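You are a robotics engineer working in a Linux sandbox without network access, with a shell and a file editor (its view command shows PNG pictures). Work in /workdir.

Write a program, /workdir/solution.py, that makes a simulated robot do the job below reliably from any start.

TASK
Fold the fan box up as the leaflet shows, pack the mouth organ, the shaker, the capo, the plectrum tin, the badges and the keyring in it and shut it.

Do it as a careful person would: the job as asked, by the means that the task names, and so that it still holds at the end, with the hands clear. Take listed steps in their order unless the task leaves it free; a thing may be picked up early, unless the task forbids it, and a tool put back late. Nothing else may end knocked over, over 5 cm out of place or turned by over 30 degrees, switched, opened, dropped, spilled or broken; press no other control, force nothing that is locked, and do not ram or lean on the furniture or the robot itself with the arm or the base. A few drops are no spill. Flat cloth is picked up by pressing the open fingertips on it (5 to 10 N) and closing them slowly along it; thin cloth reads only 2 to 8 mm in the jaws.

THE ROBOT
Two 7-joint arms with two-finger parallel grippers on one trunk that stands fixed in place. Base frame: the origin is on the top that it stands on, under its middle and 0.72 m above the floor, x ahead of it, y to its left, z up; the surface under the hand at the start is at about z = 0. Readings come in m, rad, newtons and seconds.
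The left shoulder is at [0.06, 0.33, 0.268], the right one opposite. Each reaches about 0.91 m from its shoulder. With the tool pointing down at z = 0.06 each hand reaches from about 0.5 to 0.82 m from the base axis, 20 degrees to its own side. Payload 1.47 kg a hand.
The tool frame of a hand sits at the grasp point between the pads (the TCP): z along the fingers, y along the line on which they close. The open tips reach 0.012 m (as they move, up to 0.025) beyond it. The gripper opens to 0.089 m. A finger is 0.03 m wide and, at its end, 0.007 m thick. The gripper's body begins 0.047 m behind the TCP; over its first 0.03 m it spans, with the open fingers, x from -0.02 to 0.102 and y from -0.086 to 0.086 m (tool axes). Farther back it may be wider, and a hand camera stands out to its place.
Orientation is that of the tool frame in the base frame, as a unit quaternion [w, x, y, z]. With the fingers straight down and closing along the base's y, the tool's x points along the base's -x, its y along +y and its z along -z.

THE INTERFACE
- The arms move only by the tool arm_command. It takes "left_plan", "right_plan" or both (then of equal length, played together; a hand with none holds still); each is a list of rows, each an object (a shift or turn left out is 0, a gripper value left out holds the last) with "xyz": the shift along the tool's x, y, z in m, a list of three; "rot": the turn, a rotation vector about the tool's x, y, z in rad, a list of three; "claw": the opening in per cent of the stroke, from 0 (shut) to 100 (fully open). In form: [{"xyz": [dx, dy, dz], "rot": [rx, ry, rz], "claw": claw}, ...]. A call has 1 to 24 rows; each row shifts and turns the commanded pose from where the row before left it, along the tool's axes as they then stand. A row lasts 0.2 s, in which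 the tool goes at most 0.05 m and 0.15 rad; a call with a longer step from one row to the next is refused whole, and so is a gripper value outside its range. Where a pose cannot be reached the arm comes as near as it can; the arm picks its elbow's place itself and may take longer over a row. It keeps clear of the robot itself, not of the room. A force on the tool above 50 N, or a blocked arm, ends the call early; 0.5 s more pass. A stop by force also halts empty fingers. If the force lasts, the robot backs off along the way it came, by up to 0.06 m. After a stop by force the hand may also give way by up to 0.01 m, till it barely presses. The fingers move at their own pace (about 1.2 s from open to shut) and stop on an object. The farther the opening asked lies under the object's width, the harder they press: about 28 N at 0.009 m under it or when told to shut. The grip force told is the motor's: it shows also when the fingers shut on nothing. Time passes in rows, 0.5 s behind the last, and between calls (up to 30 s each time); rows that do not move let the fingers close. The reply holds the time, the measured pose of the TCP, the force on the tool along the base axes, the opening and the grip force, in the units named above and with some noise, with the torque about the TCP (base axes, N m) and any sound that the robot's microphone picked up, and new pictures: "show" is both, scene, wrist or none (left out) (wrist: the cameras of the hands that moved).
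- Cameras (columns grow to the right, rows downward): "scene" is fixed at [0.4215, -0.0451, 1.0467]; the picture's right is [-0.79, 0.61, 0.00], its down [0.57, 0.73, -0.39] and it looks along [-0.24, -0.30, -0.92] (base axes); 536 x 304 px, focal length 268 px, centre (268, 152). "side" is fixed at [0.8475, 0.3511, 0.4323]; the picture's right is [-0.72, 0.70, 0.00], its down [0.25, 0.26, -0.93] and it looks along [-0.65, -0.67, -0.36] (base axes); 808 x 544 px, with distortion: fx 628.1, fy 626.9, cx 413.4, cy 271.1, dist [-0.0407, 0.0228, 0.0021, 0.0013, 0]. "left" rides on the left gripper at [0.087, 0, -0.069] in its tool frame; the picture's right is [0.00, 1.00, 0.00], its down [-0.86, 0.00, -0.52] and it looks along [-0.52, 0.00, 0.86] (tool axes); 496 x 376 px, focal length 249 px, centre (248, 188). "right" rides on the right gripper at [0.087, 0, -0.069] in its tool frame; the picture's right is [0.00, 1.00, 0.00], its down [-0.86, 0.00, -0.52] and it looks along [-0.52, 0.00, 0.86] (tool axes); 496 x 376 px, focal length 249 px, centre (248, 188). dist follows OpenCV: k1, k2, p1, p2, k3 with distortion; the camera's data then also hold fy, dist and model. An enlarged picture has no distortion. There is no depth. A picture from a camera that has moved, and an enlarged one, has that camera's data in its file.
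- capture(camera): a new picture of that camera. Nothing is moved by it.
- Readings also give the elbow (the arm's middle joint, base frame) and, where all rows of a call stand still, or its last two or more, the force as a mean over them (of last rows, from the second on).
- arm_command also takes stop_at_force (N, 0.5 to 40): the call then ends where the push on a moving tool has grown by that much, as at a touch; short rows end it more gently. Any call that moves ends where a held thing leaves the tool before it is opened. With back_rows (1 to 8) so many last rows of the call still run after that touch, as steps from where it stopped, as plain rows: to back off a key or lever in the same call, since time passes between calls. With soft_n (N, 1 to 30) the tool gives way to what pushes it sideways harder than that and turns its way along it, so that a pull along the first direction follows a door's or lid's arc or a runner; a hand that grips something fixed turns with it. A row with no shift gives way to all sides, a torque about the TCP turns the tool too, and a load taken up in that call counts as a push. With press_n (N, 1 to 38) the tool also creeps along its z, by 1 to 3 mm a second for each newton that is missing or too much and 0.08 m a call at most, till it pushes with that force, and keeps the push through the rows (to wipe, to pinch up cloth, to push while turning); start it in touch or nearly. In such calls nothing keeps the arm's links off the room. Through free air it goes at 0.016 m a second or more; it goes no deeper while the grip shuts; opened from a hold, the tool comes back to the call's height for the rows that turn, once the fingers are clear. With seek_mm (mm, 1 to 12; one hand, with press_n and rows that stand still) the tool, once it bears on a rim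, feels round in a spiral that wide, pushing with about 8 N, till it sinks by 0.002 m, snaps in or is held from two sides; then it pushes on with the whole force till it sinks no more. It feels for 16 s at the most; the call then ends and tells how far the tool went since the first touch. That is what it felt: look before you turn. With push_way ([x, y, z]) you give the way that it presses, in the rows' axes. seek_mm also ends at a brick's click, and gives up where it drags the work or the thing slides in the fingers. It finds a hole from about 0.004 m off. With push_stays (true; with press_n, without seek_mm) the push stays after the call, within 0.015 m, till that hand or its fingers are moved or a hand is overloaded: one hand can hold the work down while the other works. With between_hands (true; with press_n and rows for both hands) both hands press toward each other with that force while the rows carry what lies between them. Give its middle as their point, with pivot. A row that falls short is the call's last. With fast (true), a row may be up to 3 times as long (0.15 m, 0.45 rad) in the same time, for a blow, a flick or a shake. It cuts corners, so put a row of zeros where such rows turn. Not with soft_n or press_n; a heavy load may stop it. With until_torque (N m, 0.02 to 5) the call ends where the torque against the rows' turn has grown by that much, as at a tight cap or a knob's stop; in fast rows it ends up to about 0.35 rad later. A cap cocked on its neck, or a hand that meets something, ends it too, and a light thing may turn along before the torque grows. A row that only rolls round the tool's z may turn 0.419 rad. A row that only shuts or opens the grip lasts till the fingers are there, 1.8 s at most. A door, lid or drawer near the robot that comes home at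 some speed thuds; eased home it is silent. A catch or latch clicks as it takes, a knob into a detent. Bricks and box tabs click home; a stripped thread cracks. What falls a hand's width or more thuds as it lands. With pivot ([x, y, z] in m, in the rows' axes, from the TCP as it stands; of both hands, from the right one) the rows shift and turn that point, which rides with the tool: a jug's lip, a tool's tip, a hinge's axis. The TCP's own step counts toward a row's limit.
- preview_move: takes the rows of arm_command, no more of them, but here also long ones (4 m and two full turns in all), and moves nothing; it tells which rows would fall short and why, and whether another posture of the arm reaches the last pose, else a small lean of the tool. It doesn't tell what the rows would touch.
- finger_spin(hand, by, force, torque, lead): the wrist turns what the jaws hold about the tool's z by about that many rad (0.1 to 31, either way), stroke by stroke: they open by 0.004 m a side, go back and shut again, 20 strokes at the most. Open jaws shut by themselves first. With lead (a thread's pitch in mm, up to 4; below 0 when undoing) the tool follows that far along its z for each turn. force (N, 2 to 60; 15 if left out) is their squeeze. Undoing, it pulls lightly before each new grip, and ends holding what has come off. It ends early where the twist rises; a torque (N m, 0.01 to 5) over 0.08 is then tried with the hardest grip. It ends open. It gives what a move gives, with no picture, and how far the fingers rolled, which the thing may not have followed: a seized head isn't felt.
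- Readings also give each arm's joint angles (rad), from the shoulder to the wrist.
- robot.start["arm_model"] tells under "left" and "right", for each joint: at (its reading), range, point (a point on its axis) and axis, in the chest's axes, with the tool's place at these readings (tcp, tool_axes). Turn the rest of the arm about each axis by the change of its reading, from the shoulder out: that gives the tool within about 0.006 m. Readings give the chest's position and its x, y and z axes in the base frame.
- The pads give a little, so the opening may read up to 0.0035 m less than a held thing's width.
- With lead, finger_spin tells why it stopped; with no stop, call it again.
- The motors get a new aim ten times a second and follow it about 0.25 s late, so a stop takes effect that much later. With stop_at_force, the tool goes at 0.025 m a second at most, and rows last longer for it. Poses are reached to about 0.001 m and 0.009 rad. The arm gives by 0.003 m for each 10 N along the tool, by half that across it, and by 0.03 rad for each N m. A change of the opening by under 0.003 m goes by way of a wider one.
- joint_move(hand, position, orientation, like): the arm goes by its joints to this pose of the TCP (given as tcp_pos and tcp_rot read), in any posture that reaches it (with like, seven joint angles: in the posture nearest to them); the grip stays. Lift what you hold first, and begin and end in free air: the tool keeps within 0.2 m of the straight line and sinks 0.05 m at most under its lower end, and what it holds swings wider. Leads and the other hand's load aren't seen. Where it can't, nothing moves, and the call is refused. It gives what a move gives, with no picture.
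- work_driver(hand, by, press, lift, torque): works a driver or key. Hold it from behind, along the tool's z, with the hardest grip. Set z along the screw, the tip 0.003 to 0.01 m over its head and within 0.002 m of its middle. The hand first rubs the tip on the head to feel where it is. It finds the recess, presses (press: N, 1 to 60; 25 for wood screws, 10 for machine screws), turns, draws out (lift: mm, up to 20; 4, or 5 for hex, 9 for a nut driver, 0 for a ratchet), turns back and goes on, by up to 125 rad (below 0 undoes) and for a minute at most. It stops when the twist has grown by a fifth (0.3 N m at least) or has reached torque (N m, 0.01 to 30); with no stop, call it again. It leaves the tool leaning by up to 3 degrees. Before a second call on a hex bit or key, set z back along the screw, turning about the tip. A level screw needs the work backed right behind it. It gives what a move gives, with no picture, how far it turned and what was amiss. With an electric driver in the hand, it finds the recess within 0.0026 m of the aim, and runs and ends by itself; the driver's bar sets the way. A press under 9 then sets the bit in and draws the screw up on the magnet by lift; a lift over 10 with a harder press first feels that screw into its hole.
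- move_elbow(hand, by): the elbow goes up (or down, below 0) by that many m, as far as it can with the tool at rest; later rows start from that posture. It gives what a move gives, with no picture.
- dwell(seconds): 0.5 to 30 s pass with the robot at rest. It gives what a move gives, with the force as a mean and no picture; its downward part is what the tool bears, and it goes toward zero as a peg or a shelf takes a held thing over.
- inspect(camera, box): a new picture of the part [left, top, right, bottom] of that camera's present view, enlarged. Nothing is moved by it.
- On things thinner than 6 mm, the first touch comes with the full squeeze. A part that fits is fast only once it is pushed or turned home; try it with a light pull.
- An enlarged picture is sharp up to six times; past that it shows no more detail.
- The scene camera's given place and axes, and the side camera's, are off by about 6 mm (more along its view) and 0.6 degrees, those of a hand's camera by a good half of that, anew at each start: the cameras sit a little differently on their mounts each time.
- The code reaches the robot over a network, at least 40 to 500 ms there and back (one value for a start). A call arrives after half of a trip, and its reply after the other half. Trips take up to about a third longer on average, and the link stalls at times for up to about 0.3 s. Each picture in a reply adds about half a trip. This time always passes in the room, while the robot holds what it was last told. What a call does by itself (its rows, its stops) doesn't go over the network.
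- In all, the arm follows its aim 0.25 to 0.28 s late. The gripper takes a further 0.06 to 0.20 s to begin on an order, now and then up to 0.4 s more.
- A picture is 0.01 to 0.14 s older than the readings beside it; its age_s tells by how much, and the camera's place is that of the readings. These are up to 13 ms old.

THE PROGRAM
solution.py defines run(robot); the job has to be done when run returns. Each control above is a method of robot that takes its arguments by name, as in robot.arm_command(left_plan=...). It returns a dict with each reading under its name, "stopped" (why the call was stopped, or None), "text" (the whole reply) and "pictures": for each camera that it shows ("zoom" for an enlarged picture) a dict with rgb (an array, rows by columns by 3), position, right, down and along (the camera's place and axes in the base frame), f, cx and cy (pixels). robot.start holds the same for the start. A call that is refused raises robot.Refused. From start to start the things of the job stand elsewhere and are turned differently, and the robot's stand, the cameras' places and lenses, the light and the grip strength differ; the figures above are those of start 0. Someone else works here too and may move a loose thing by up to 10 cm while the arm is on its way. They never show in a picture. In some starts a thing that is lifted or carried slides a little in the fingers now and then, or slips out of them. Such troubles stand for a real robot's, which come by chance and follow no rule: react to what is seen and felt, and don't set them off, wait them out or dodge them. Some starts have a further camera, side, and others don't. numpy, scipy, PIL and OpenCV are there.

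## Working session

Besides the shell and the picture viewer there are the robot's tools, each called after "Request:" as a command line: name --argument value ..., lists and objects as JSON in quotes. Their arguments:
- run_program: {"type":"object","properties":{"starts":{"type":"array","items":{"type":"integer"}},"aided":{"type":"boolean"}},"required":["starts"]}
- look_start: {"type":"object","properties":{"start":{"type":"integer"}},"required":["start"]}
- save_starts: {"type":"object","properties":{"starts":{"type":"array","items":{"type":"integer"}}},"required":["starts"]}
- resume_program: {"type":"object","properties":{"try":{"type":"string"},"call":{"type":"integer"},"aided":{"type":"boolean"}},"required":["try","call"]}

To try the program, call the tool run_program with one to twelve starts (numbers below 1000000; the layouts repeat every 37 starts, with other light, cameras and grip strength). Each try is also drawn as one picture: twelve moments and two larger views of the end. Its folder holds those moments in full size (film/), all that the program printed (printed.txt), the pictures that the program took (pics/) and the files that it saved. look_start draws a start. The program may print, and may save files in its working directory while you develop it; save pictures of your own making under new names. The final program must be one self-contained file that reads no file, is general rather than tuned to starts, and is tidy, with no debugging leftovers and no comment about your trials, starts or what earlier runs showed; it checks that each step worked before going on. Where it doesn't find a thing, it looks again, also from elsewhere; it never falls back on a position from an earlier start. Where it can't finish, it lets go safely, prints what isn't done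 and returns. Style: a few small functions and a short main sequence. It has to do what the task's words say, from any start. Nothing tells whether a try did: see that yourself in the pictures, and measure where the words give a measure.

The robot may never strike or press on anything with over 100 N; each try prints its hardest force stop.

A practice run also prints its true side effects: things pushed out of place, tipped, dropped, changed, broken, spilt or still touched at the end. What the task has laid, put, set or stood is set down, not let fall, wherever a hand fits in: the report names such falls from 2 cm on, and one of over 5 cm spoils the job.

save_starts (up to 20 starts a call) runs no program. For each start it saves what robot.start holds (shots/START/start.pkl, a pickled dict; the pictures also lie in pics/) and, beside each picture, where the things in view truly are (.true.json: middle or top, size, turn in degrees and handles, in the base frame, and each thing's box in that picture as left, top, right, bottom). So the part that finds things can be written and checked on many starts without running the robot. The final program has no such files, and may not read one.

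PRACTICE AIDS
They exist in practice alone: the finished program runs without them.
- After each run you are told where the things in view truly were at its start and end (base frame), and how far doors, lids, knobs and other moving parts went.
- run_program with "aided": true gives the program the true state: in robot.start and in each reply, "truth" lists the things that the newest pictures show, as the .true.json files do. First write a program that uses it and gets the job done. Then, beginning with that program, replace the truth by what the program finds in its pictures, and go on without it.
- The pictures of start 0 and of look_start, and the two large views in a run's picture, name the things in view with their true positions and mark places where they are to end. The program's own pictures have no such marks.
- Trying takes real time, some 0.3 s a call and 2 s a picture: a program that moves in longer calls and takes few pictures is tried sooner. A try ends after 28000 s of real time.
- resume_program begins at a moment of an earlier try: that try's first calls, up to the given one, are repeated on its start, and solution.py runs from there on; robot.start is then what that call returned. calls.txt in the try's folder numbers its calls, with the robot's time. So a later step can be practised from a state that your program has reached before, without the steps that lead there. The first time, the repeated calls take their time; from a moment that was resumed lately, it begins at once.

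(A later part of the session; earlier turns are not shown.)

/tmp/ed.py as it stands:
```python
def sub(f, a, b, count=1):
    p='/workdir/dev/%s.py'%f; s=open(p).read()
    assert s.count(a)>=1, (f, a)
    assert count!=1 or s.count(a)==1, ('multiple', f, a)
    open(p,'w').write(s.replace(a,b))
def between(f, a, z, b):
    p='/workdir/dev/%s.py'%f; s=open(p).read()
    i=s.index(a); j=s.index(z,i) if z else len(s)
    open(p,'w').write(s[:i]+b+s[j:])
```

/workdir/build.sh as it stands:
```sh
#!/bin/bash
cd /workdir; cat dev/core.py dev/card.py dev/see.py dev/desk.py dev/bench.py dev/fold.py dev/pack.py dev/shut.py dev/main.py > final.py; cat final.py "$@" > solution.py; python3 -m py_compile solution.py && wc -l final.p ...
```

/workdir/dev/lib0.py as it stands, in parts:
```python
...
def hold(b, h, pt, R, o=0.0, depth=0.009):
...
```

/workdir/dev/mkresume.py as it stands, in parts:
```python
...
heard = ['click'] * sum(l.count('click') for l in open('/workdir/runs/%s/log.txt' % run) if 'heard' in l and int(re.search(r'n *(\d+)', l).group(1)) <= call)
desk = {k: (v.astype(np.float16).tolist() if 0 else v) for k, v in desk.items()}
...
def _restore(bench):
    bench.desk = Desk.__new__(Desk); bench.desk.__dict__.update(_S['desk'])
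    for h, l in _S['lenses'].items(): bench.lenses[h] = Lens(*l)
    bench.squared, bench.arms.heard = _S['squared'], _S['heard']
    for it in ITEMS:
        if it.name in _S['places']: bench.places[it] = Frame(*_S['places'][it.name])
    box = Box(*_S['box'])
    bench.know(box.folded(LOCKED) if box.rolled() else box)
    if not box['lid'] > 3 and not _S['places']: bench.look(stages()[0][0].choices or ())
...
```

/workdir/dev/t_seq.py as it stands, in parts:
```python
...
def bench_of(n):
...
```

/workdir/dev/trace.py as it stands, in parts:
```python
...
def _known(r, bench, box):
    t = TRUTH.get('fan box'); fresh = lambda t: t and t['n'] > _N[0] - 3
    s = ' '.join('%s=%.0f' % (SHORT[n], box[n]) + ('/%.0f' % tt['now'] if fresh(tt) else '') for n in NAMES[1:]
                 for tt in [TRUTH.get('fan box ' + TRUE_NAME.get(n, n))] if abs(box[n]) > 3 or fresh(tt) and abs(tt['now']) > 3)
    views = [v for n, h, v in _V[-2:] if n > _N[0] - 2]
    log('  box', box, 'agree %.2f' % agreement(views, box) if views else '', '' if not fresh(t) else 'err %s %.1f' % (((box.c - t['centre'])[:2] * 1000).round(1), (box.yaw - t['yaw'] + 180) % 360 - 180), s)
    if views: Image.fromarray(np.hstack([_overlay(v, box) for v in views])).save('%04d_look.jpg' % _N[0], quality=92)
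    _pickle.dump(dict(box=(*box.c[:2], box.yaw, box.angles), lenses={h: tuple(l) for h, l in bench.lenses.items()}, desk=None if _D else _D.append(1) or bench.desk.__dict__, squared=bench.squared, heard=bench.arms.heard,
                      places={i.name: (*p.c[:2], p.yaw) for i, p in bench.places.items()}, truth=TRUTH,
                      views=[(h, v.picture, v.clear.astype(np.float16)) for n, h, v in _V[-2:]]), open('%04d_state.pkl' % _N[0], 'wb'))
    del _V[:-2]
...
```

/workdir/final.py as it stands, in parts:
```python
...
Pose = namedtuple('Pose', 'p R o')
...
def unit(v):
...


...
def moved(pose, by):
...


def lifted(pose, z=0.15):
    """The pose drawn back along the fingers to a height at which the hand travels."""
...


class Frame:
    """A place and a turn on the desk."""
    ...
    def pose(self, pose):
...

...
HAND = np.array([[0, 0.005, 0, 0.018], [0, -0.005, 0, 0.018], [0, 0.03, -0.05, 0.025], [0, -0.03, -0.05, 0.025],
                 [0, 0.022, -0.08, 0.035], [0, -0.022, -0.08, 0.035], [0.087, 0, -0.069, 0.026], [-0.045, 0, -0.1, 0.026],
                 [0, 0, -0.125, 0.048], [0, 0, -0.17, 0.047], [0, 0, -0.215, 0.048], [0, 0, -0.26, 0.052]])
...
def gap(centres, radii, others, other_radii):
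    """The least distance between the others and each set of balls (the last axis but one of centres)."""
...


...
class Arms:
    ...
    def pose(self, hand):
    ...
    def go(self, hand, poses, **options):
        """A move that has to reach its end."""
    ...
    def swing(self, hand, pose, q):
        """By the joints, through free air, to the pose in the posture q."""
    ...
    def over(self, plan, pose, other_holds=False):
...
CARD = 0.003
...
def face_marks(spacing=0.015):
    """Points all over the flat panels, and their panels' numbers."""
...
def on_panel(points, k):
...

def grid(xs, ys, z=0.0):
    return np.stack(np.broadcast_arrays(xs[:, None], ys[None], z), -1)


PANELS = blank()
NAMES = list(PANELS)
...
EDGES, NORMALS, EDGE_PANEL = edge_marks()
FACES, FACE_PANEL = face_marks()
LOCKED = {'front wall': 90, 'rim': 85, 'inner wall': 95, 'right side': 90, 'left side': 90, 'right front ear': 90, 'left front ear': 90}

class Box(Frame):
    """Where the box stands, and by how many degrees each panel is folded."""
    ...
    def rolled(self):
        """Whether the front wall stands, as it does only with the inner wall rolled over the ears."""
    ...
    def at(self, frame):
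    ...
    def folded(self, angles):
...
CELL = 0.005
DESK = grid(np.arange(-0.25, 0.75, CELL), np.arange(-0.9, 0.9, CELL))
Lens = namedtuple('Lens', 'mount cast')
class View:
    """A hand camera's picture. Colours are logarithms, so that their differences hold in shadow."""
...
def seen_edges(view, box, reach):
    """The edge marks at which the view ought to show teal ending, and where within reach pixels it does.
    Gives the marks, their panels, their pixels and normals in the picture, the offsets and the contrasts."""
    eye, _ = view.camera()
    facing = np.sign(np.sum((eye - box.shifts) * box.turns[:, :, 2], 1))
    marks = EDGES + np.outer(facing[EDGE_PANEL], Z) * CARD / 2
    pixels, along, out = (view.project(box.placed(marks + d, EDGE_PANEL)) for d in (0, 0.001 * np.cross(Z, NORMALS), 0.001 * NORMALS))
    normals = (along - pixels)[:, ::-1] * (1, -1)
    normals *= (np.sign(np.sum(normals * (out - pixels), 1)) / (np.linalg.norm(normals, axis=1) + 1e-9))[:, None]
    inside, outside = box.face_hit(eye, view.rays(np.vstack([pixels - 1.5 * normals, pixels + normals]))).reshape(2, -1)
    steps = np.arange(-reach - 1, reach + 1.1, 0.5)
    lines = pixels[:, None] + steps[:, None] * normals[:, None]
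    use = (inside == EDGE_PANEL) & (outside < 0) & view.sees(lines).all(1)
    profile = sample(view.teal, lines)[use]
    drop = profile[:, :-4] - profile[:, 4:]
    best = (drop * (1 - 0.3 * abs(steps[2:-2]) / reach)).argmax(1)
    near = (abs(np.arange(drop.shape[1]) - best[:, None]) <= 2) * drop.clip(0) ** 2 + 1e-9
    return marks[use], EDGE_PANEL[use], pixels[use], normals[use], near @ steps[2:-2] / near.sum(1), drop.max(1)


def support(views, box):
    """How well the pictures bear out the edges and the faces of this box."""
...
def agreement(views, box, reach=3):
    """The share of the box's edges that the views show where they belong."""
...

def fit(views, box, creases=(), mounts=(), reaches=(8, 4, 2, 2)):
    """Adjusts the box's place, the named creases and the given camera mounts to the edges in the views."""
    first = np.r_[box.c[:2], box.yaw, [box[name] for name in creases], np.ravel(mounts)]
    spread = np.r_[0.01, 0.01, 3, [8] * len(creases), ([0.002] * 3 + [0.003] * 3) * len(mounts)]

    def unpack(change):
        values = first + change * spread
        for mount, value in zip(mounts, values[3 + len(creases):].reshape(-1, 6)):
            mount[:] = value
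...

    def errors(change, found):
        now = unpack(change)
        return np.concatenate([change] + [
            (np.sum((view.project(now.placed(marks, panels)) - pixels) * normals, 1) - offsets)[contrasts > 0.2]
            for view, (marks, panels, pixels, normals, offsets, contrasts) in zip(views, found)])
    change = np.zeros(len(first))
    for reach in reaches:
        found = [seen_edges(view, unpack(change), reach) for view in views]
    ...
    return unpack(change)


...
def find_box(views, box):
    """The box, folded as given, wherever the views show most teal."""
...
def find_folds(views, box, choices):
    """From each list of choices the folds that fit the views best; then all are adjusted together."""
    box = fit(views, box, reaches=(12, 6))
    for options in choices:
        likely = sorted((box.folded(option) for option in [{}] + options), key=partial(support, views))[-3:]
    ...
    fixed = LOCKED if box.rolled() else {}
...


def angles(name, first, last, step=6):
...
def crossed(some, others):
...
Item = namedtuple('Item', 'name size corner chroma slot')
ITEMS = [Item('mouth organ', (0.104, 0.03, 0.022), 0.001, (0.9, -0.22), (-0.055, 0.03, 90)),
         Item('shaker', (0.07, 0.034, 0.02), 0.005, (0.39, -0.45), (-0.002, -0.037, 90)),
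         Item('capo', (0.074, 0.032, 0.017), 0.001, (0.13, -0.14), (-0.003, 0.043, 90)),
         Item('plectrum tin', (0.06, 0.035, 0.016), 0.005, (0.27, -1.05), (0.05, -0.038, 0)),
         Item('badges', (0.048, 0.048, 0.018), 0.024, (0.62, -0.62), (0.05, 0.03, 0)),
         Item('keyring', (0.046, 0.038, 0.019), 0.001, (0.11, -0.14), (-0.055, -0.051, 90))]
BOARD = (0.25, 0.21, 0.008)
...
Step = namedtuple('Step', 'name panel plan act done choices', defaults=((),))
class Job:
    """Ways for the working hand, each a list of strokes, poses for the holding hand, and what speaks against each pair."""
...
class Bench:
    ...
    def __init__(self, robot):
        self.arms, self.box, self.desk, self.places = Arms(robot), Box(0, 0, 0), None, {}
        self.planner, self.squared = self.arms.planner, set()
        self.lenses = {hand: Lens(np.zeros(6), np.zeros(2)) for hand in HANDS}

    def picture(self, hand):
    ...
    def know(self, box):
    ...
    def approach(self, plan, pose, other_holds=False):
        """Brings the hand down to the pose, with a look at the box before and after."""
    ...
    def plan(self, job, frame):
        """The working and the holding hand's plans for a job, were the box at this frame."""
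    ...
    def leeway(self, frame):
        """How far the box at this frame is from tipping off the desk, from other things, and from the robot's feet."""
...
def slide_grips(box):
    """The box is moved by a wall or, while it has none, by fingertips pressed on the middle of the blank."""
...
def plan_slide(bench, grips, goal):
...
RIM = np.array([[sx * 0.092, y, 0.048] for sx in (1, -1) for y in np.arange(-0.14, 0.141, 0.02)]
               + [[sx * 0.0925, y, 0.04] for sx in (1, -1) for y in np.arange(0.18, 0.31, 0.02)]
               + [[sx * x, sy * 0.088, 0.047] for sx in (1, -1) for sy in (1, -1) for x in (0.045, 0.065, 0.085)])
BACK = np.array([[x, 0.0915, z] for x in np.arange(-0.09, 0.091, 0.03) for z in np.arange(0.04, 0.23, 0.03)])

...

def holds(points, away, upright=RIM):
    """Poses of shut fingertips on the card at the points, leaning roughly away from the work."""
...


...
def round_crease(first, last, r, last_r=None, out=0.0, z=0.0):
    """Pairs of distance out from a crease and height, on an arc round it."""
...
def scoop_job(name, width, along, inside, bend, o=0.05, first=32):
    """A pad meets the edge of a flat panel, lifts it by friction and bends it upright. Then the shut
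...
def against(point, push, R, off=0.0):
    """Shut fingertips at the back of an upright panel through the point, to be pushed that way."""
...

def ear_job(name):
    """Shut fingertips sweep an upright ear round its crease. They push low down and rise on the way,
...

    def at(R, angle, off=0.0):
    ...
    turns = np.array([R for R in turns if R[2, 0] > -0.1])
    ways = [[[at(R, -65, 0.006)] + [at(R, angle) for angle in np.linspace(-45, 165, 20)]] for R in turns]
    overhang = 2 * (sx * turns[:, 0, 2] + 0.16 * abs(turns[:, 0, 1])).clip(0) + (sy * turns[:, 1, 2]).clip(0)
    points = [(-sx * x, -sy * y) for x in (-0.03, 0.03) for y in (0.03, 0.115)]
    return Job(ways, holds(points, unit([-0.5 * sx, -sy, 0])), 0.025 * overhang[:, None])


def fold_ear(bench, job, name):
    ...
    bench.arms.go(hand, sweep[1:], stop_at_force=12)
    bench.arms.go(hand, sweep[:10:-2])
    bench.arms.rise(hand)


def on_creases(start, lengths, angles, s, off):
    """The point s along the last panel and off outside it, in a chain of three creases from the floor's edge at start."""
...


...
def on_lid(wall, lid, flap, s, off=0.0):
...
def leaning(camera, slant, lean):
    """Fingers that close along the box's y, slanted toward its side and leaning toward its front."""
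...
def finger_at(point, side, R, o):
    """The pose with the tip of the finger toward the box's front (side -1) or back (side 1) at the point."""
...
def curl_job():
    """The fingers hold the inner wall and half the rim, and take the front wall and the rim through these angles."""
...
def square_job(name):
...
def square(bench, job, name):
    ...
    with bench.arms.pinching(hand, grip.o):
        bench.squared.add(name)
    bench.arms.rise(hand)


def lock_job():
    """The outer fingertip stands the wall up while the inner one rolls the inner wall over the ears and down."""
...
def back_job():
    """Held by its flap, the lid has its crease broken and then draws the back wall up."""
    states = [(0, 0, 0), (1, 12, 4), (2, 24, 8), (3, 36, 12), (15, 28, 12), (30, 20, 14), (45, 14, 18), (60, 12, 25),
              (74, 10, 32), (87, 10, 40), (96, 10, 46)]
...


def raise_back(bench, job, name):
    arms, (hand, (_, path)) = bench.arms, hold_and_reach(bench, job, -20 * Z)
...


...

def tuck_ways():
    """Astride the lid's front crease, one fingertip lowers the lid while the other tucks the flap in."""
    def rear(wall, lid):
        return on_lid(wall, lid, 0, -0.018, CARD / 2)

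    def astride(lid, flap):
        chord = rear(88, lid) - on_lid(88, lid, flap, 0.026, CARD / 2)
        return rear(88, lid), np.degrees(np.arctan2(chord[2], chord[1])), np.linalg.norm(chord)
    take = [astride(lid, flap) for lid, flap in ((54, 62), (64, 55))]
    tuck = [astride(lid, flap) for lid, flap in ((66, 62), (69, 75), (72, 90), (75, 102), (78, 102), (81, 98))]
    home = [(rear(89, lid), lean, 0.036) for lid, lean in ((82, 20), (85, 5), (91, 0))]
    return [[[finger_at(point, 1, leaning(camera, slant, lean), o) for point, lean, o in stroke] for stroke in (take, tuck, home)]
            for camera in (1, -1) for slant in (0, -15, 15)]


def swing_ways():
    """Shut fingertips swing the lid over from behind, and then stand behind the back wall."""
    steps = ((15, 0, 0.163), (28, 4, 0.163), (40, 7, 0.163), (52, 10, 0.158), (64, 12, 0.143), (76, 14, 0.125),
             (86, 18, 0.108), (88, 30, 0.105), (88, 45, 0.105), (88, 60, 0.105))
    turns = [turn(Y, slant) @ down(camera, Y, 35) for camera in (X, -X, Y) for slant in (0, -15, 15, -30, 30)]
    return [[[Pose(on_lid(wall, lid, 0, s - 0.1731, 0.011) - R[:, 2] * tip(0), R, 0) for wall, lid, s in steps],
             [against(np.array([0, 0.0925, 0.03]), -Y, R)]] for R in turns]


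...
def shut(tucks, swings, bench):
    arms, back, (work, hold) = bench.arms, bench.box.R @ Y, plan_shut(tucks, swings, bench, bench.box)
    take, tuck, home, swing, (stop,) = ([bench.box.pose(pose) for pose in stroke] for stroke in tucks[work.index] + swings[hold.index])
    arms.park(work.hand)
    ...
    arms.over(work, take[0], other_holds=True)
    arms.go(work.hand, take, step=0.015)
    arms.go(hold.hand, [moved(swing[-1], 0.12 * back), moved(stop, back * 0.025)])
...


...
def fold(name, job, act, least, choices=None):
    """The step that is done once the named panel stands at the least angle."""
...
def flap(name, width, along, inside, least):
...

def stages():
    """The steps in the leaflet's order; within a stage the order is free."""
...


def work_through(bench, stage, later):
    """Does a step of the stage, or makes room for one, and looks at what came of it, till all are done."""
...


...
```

View /tmp/m.png

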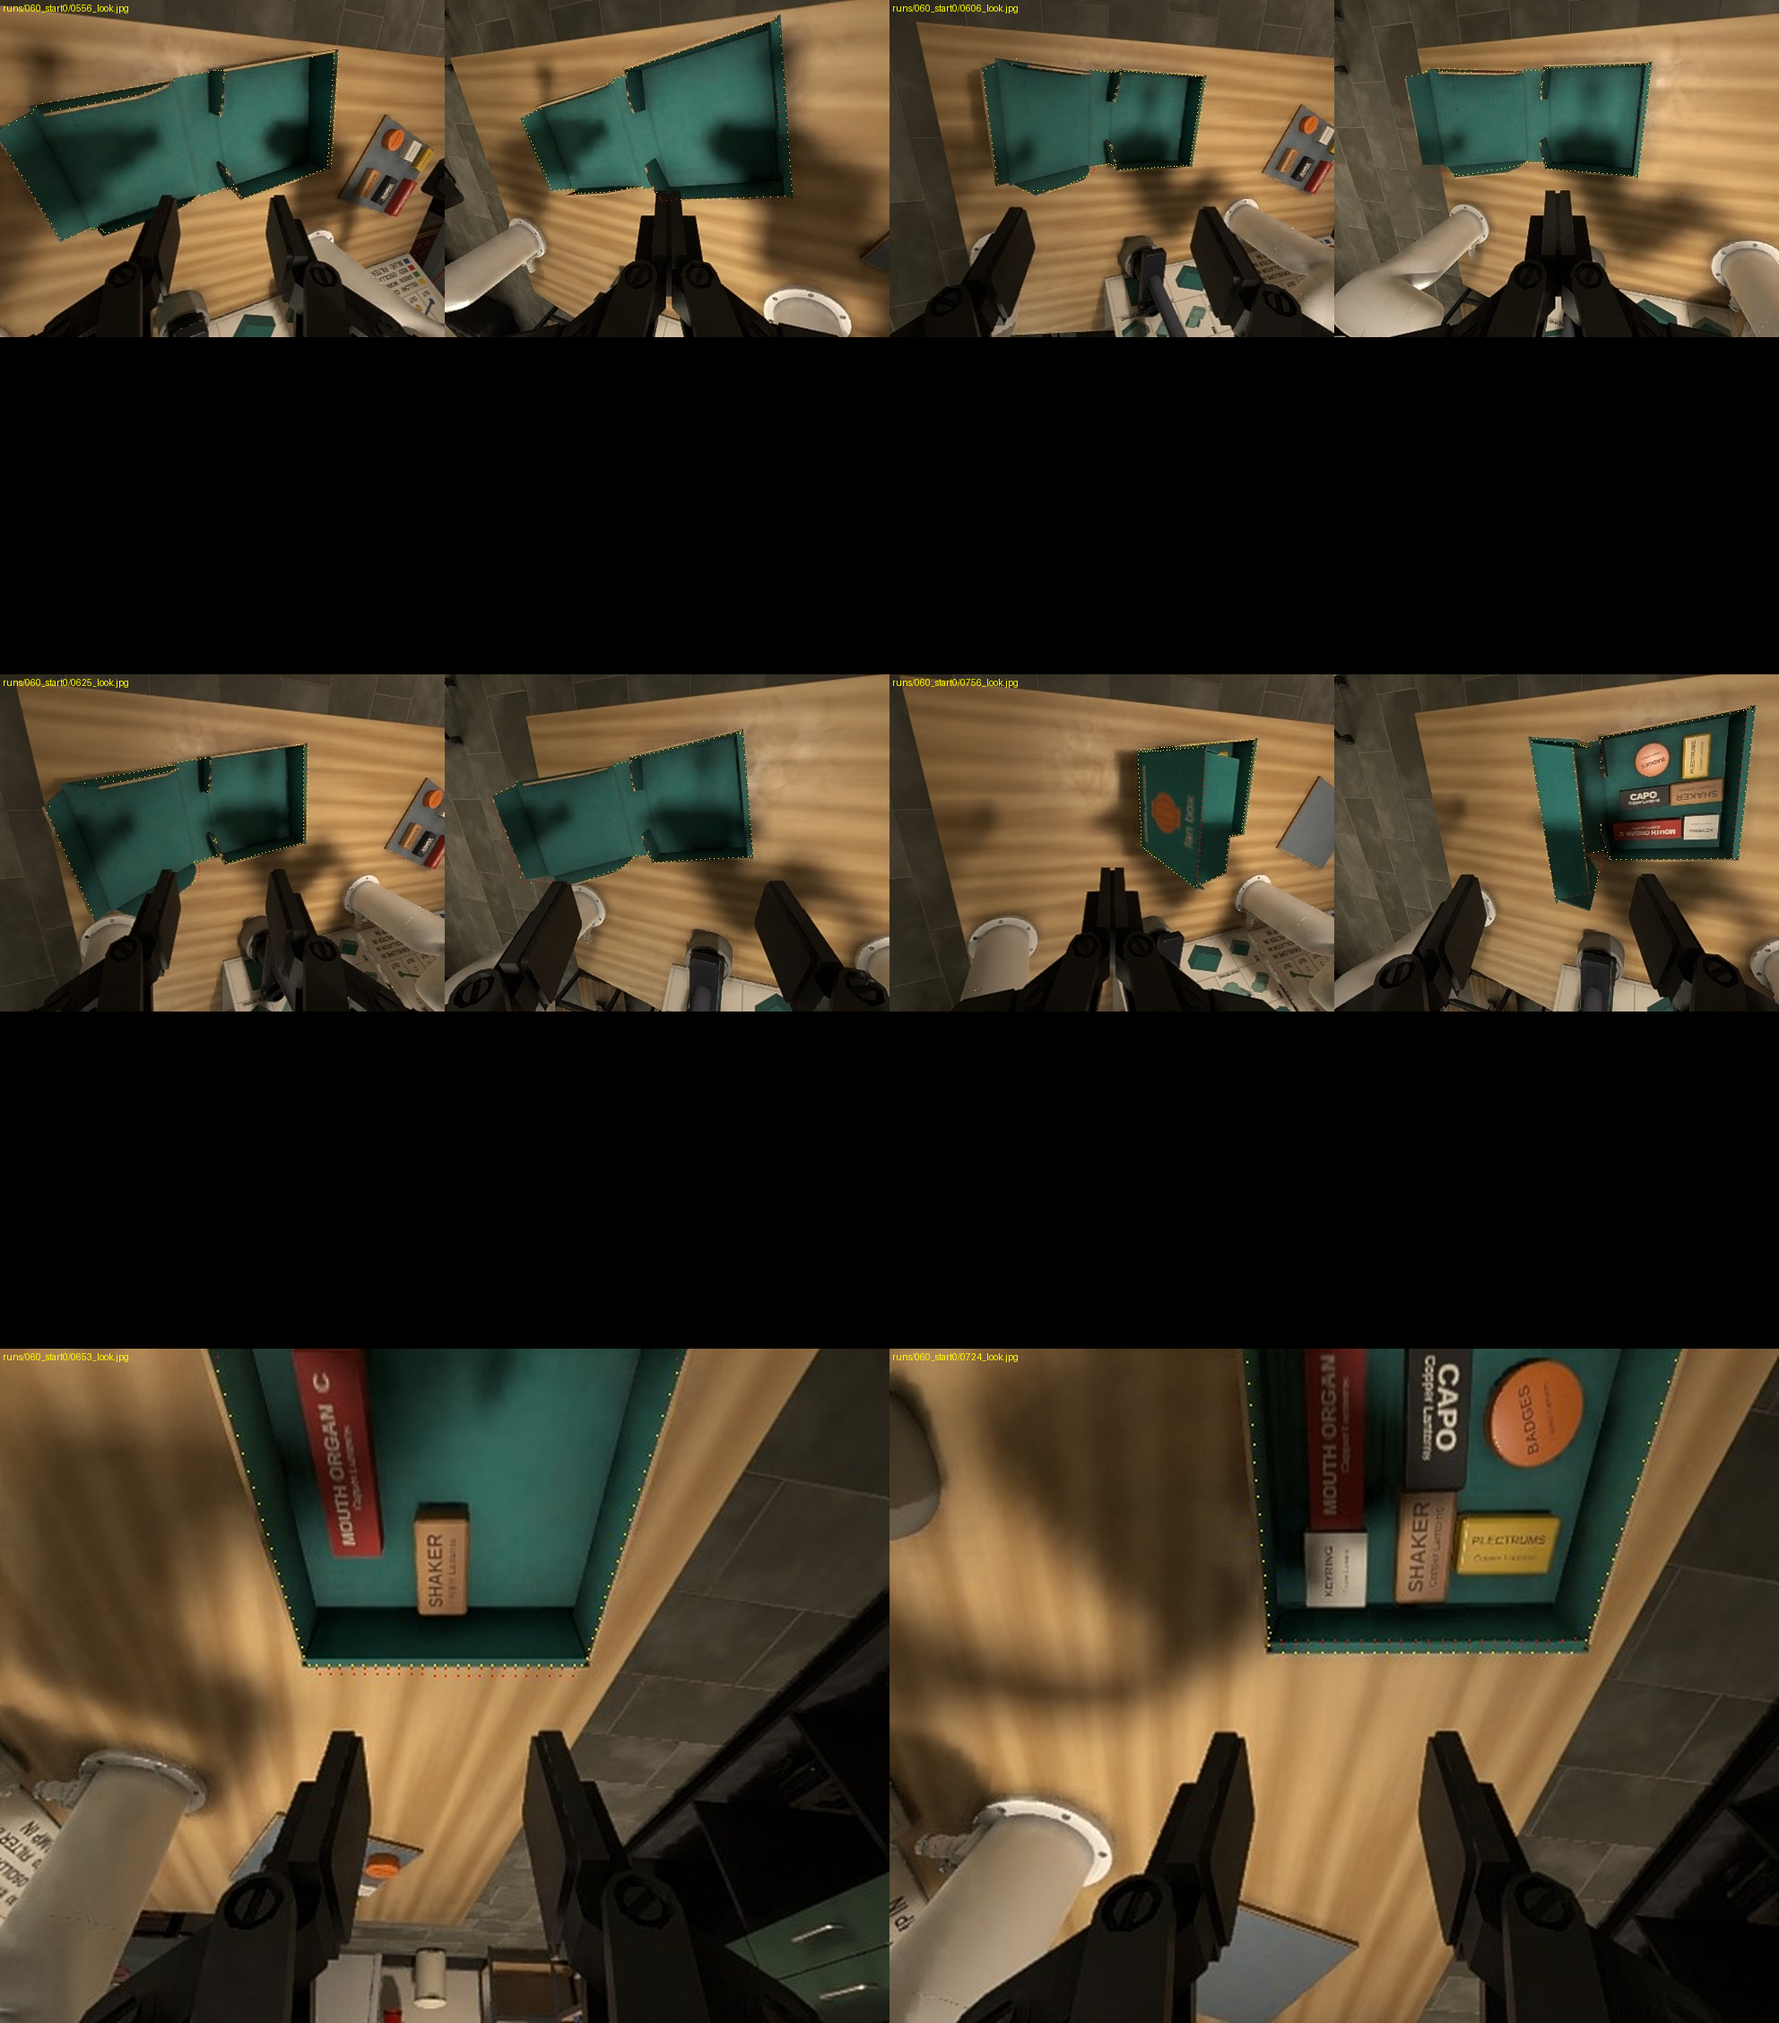

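```bash
cd /workdir && python3 - <<'E'
exec(open('/tmp/ed.py').read())
sub('card', "FACES, FACE_PANEL = face_marks()\n", "ON_CREASE = np.any([on_panel(EDGES + 0.001 * NORMALS, k) for k in range(len(PANELS))], 0)\nFACES, FACE_PANEL = face_marks()\n")
sub('see', "np.vstack([pixels - 1.5 * normals, pixels + normals])", "np.vstack([pixels - 1.5 * normals, pixels + (1 + 3 * ON_CREASE[:, None]) * normals])")
E
./build.sh; cat > dev/t_look.py <<'E'
import pickle, sys, time, glob
exec(open('/workdir/final.py').read())
from PIL import Image
TRUE_NAME = {'rim': 'wall top', 'flap': 'lid flap', 'left wing': 'left lid wing', 'right wing': 'right lid wing'}
SHORT = {n: ''.join(w[0] for w in n.split()) for n in NAMES}; SHORT.update({'lid': 'lid', 'flap': 'flap', 'rim': 'rim'})
def load(run, n):
    st = pickle.load(open('/workdir/runs/%s/%04d_state.pkl' % (run, n), 'rb')); views = []
    for h, pic, clear in st['views']:
        v = View(pic, Lens(*st['lenses'][h]), np.array([[9, 9, 9, 0.01]])); v.clear = clear.astype(np.float32); views.append(v)
    return st, views, Box(*st['box'])
def before(run, n):
    fs = [int(f[-14:-10]) for f in sorted(glob.glob('/workdir/runs/%s/*_state.pkl' % run))]
    return load(run, max(k for k in fs if k < n))[2]
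def true_box(st, box):
    t = st['truth']; return Box(*t['fan box']['centre'][:2], t['fan box']['yaw'], {n: t.get('fan box ' + TRUE_NAME.get(n, n), {}).get('now', box[n]) if n != 'floor' else 0 for n in NAMES})
def tell(st, views, box, names=NAMES[1:]):
    t = true_box(st, box)
    return 'err %s %.1f agree %.2f sup %.0f/%.0f ' % (((box.c - t.c)[:2] * 1000).round(1), (box.yaw - t.yaw + 180) % 360 - 180, agreement(views, box), support(views, box), support(views, t)) + ' '.join('%s=%.0f/%.0f' % (SHORT[n], box[n], t[n]) for n in names if abs(t[n]) > 3 or abs(box[n]) > 3)
def overlay(views, box, f):
    ims = []
    for view in views:
        im = cv2.resize(view.picture['rgb'], None, fx=2, fy=2, interpolation=cv2.INTER_CUBIC); m, k, px, n, off, c = seen_edges(view, box, 3)
        for p, cc in zip((px * 2 + 0.5).round().astype(int), c): cv2.circle(im, tuple(map(int, p)), 1, (255, 255, 0) if cc > 0.2 else (255, 0, 0), -1)
        ims.append(im)
    Image.fromarray(np.hstack(ims)).save(f)
E
cat > /tmp/t.py <<'E'
exec(open('/workdir/dev/t_look.py').read())
S=stages(); B=['back wall','lid','flap','right wing','left wing']
for n,ch in ((606,S[9][0].choices),(625,S[9][0].choices),(756,S[16][0].choices),(785,S[16][0].choices)):
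    st,views,box=load('060_start0',n); b0=before('060_start0',n) if n<700 else box
    t0=time.time(); b=find_folds(views,b0.at(box),ch); print(n,tell(st,views,b,B),'%.1fs'%(time.time()-t0))
    if n==606: overlay(views,true_box(st,b).at(b),'/tmp/m.png')
for n in (639,653,667,689,703,724):
    st,views,box=load('060_start0',n); b0=before('060_start0',n); b=fit(views[-1:],true_box(st,box).at(b0),reaches=(8,4,2)); print(n,tell(st,views[-1:],b,[]))
E
python3 /tmp/t.py
```

```text
1522 final.py
606 err [-0.1 -0.4] -0.1 agree 0.87 sup 445/448 bw=20/17 lid=11/15 flap=45/44 rw=100/101 lw=82/74 4.6s
625 err [0.1 1.8] 0.5 agree 0.90 sup 474/461 bw=19/18 lid=13/15 flap=45/44 rw=100/101 lw=78/74 4.5s
756 err [ 0.  -0.5] -0.3 agree 0.92 sup 293/304 bw=16/18 lid=75/74 flap=84/83 rw=103/101 lw=91/54 4.5s
785 err [-0.4  0.9] -0.4 agree 0.92 sup 247/241 bw=16/18 lid=75/74 flap=83/82 rw=93/101 lw=58/49 4.6s
639 err [0.4 2.4] 0.5 agree 0.82 sup 260/252 
653 err [0.  1.6] 0.4 agree 0.89 sup 162/161 
667 err [0.4 1.4] 0.4 agree 0.89 sup 204/197 
689 err [1.4 1.2] 0.6 agree 0.90 sup 214/210 
703 err [-0.9  0.2] 0.5 agree 0.93 sup 244/233 
724 err [0.4 1.3] 0.3 agree 0.91 sup 62/55 
```

View /tmp/m.png

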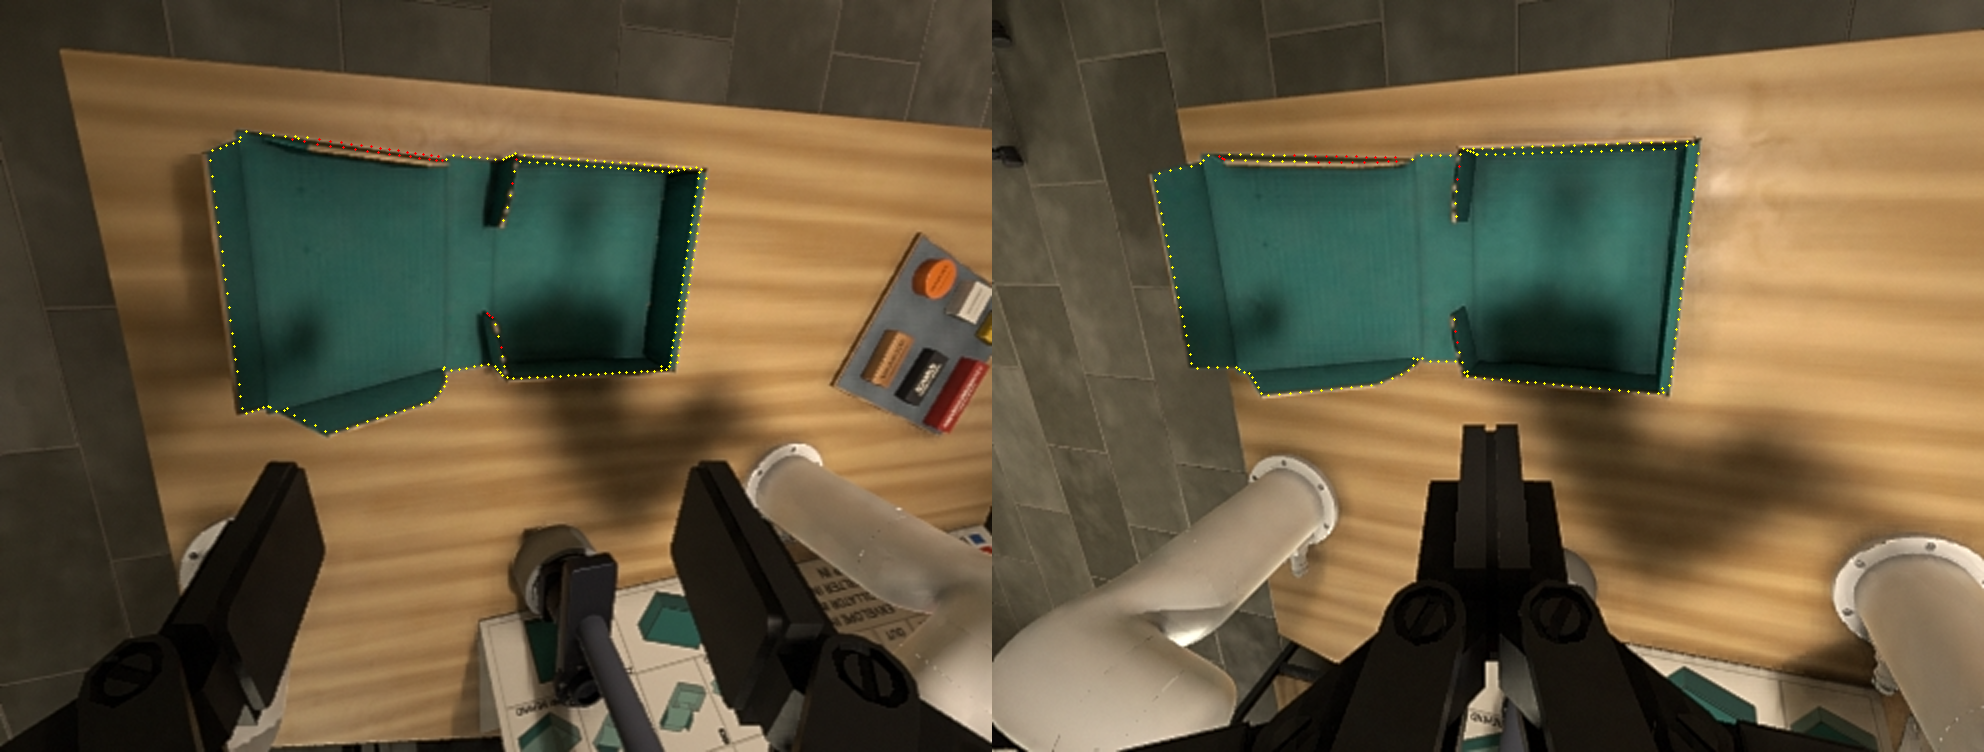

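```bash
cd /workdir && python3 - <<'E'
exec(open('/tmp/ed.py').read())
# pose fit without the panels that may have moved
sub('see', "def fit(views, box, creases=(), mounts=(), reaches=(8, 4, 2, 2)):", "def fit(views, box, creases=(), mounts=(), reaches=(8, 4, 2, 2), without=()):")
sub('see', "offsets)[contrasts > 0.2]\n            for view", "offsets)[(contrasts > 0.2) & trusted[panels]]\n            for view")
sub('see', "    change = np.zeros(len(first))\n", "    change, trusted = np.zeros(len(first)), np.array([not hangs_on(name, without) for name in NAMES])\n")
sub('see', "    box = fit(views, box, reaches=(12, 6))\n", "    box = fit(views, box, reaches=(16, 8, 4), without=[name for options in choices for name in options[0]])\n")
sub('card', "def grid(xs", '''def hangs_on(name, others):
    return name is not None and (name in others or hangs_on(PANELS[name].parent, others))


def grid(xs''')
# clearance from the model
between('fold', "BACK = np.array(", "def holds(", '''

def standing(folds):
    """Points of the card that stand off the desk when it is folded so."""
    points = Box(0, 0, 0).folded(folds).points()
    return points[points[:, 2] > 0.025]


def clears(pose, upright):
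    """Whether the hand, but for its fingertips, stays off these points of upright card."""
    return gap(pose.p + HAND[2:, :3] @ pose.R.T, HAND[2:, 3], upright, 0.003) > 0


''')
sub('fold', "def ear_job(name):", "def ear_job(name, first=-45, last=165, spots=(0.03, 0.115), upright=RIM):")
sub('fold', "[[[at(R, -65, 0.006)] + [at(R, angle) for angle in np.linspace(-45, 165, 20)]] for R in turns]", "[[[at(R, first - 20, 0.006)] + [at(R, angle) for angle in np.linspace(first, last, 20)]] for R in turns]")
sub('fold', "for y in (0.03, 0.115)]\n    return Job(ways, holds(points, unit([-0.5 * sx, -sy, 0])), 0.025 * overhang[:, None])", "for y in spots]\n    return Job(ways, holds(points, unit([-0.5 * sx, -sy, 0]), upright), 0.025 * overhang[:, None] * (first < 0))")
sub('fold', "    bench.arms.go(hand, sweep[:10:-2])\n", "    bench.arms.go(hand, sweep[:-9:-2] + [sweep[8]])\n")
sub('fold', "def on_creases", '''def press_ear(bench, job, name):
    fold_ear(bench, job, name)
    bench.pressed.add(name)


def on_creases''')
sub('fold', "bench.squared.add(name)", "bench.pressed.add(name)")
sub('bench', "self.planner, self.squared =", "self.planner, self.pressed =")
between('fold', "    states = [(0, 0, 0), (1, 12, 4)", "def raise_back", '''    states = [(0, 0, 0), (1, 12, 4), (2, 24, 8), (3, 36, 12), (15, 30, 12), (30, 24, 14), (45, 18, 18), (60, 15, 25),
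              (72, 13, 31), (83, 12, 38), (92, 12, 44)]
    paths = [[Pose(on_lid(wall, lid, 90 + lean - wall - lid, 0.042), leaning(camera, slant, lean), 0) for wall, lid, lean in states]
             for camera in (1, -1) for slant in (0, -20, 20)]
    ways = [[[moved(path[0], 0.012 * Y)._replace(o=0.085)], path] for path in paths]
    raised = standing({**LOCKED, 'back wall': 90, 'lid': 18, 'flap': 45, 'right wing': 100, 'left wing': 100})
    return Job(ways, holds([(x, y) for x in (-0.03, 0, 0.03) for y in (-0.02, 0.005, 0.03)], -Y, raised))


''')
# shutting
between('shut', "def tuck_ways():", "def swing_ways", '''def tuck_ways():
    """Shut fingertips stand before the box while its lid is swung over. Then, astride the lid's front crease,
    one fingertip lowers the lid while the other tucks the flap in."""
    def rear(wall, lid):
        return on_lid(wall, lid, 0, -0.018, CARD / 2)

    def astride(lid, flap):
        chord = rear(88, lid) - on_lid(88, lid, flap, 0.026, CARD / 2)
        return rear(88, lid), np.degrees(np.arctan2(chord[2], chord[1])), np.linalg.norm(chord)

    def way(camera, slant):
        stop = against(np.array([0, -0.0915, 0.025]), Y, leaning(camera, slant, 30), -0.002)
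        strokes = [[finger_at(point, 1, leaning(camera, slant, lean), o) for point, lean, o in stroke] for stroke in (take, tuck, home)]
        return [[moved(stop, -0.025 * Y), stop], [moved(stop, 0.18 * Z - 0.025 * Y), lifted(strokes[0][0], 0.21)]] + strokes
    take = [astride(lid, flap) for lid, flap in ((54, 62), (64, 55))]
    tuck = [astride(lid, flap) for lid, flap in ((66, 62), (69, 75), (72, 90), (75, 102), (78, 102), (81, 98))]
    home = [(rear(89, lid), lean, 0.036) for lid, lean in ((82, 20), (85, 5), (91, 0))]
    return [way(camera, slant) for camera in (1, -1) for slant in (0, -15, 15)]


''')
between('shut', "    take, tuck, home, swing, (stop,) =", "    arms.go(work.hand, take,", '''    before, (up, over), take, tuck, home, swing, (stop,) = ([bench.box.pose(pose) for pose in stroke] for stroke in tucks[work.index] + swings[hold.index])
    bench.approach(work, before[0])
    arms.go(work.hand, before[1], step=0.006)
    bench.approach(hold, moved(swing[0], back * 0.03), other_holds=True)
    arms.go(hold.hand, swing, step=0.015)
    arms.go(work.hand, [before[0], up, over], rest=4)
''')
between('main', "def stages():", "def work_through", '''def once_more(name, job, act, least):
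    """The step in which a panel that has sprung back a little is pressed again."""
    return fold(name, job, act, least)._replace(done=lambda bench: name in bench.pressed and bench.box[name] > least)


def stages():
    """The steps in the leaflet's order; within a stage the order is free."""
    def both(panel):
        return ['right ' + panel, 'left ' + panel]
    rolls = [{'rim': rim, 'inner wall': inner} for rim, inner in ((0, 0), (15, 0), (50, 0), (45, 60), (85, 95))]
    fronts = [crossed(angles('front wall', 0, 96), rolls)]
    lids = crossed(angles('back wall', 0, 90, 10), crossed(angles('lid', 0, 90, 10), [{'flap': 45}]))
    backs = [lids + [{'back wall': 89, 'lid': 92, 'flap': angle} for angle in (60, 88)], angles('flap', 20, 110)]
    front = scoop_job('front wall', 0.1055, (0,), (0.15, 0.2), round_crease(0, 96, 0.098, 0.078), 0.085, 48)
    ways = tuck_ways(), swing_ways()
    return [[flap(name, 0.051, (-0.05, 0, 0.05), (0.115, 0.14), 80) for name in both('side')],
            *([fold(name, ear_job(name), fold_ear, 68, [angles(name, -50, 130)]) for name in both(ear)] for ear in ('front ear', 'back ear')),
            [fold('front wall', front, partial(scoop, newtons=14), 28, fronts)],
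            [fold('inner wall', curl_job(), curl, 0, fronts)._replace(done=lambda bench: bench.box['rim'] + bench.box['inner wall'] > 33)],
            [once_more(name, square_job(name), square, 80) for name in both('side')],
            [fold('front wall', lock_job(), lock, 0, fronts)._replace(
                name='tabs', done=lambda bench: bench.box.rolled() and bench.arms.heard.count('click') >= 2)],
            [once_more(name, ear_job(name, 65, 166, (0.01, 0.04), np.vstack([RIM, standing(LOCKED)])), press_ear, 80) for name in both('back ear')],
            [flap(name, 0.0425, (-0.014, 0.016, 0.046), (0.085, 0.115), 86) for name in both('wing')],
            [flap('flap', 0.0425, (-0.03, 0, 0.03), (0.115, 0.14), 28)],
            [fold('back wall', back_job(), raise_back, 18, backs)],
            *([Step(item.name, 'floor', partial(plan_pack, item), partial(pack, item), partial(is_packed, item=item), None)] for item in ITEMS),
            [Step('lid', 'floor', partial(plan_shut, *ways), partial(shut, *ways),
                  lambda bench: min(bench.box[name] for name in ('back wall', 'lid', 'flap')) > 78, backs)]]


''')
sub('desk', "(-0.055, 0.03, 90)", "(-0.055, 0.028, 90)"); sub('desk', "(-0.055, -0.051, 90)", "(-0.055, -0.052, 90)")
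sub('trace', "squared=bench.squared", "squared=bench.pressed")
s=open('dev/mkresume.py').read().replace("bench.squared","bench.pressed"); open('dev/mkresume.py','w').write(s)
E
./build.sh; cat > /tmp/t.py <<'E'
exec(open('/workdir/dev/t_look.py').read())
t0=time.time(); S=stages(); print(time.time()-t0); B=['back wall','lid','flap','right wing','left wing']
print([len(j.holds) for j in (back_job(), ear_job('left back ear', 65, 166, (0.01, 0.04), np.vstack([RIM, standing(LOCKED)])), ear_job('left back ear'))], len(ear_job('left back ear').ways))
for n,ch in ((606,S[10][0].choices),(756,S[17][0].choices)):
    st,views,box=load('060_start0',n); b0=before('060_start0',n)
    t0=time.time(); b=find_folds(views,b0,ch); print(n,tell(st,views,b,B),'%.1fs'%(time.time()-t0))
    b=find_folds(views,find_box(views,b0),ch); print(n,tell(st,views,b,B),'%.1fs'%(time.time()-t0))
E
python3 /tmp/t.py
cat > /tmp/t2.py <<'E'
exec(open('/workdir/dev/t_seq.py').read().split("if __name__")[0])
st=pickle.load(open('/workdir/runs/057_start15/0028_state.pkl','rb'))
b=bench_of(15); print(b.box); b.desk.__dict__.update(st['desk']); b.know(Box(*st['box'])); print(b.box, b.leeway(b.box), len(b.desk.sheet_balls), b.desk.middle_of_board)
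S=stages(); g=slide_grips(b.box)
for f in (Frame(.34,.04,177),Frame(.3,.08,177),Frame(.28,0,177),Frame(.28,.12,177),Frame(.24,.12,177)):
    print(f,b.leeway(f),[round(s.plan(b,f)[0].room,3) for s in S[0]], plan_slide(b,g,f)[0].room)
from PIL import Image
im=np.zeros(DESK.shape[:2]+(3,),np.uint8); im[b.desk.top>0]=(150,110,60); im[b.desk.taken>0]=(200,200,200)
for p in b.box.points(): i,j=((p-DESK[0,0])[:2]/CELL).round().astype(int); im[i,j]=(0,255,255)
for p in [(0,0),(.06,.33),(.06,-.33)]: i,j=((p-DESK[0,0,:2])/CELL).round().astype(int); cv2.circle(im,(int(j),int(i)),10,(255,0,0),1)
Image.fromarray(cv2.resize(im[::-1,::-1],None,fx=3,fy=3,interpolation=0)).save('/tmp/m.png')
E
python3 /tmp/t2.py
```

```text
1549 final.py
0.969996452331543
[36, 42, 65] 18
606 err [-0.1 -0.4] -0.1 agree 0.87 sup 445/448 bw=20/17 lid=11/15 flap=45/44 rw=100/101 lw=82/74 6.3s
606 err [ -5.2 221.8] 178.0 agree 0.50 sup 244/448 bw=3/17 lid=-2/15 flap=88/44 rw=100/101 lw=104/74 15.0s
756 err [-14.3 133. ] -1.4 agree 0.31 sup 24/304 bw=85/18 lid=44/74 flap=30/83 rw=96/101 lw=86/54 5.5s
756 err [ 0.  -0.5] -0.3 agree 0.92 sup 294/304 bw=16/18 lid=75/74 flap=84/83 rw=103/101 lw=90/54 14.3s
(0.066, 0.158, 177)
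(0.066, 0.158, 177) [ 0.07        0.08890698 -0.04541597] 252 [0.28  0.575 0.   ]
(0.340, 0.040, 177) [0.28999999 0.008      0.09832894] [np.float64(0.009), np.float64(-0.022)] -0.0004888053796943403
(0.300, 0.080, 177) [0.30499998 0.048      0.08460628] [np.float64(0.019), np.float64(0.017)] -0.0004888053796943403
(0.280, 0.000, 177) [0.285      0.068      0.02660118] [np.float64(0.003), np.float64(0.017)] -0.012241381724479923
(0.280, 0.120, 177) [0.285      0.068      0.04390953] [np.float64(0.027), np.float64(0.019)] -0.0004888053796943403
(0.240, 0.120, 177) [0.245      0.108      0.01422279] [np.float64(-0.001), np.float64(0.027)] -0.0004888053796943403
```

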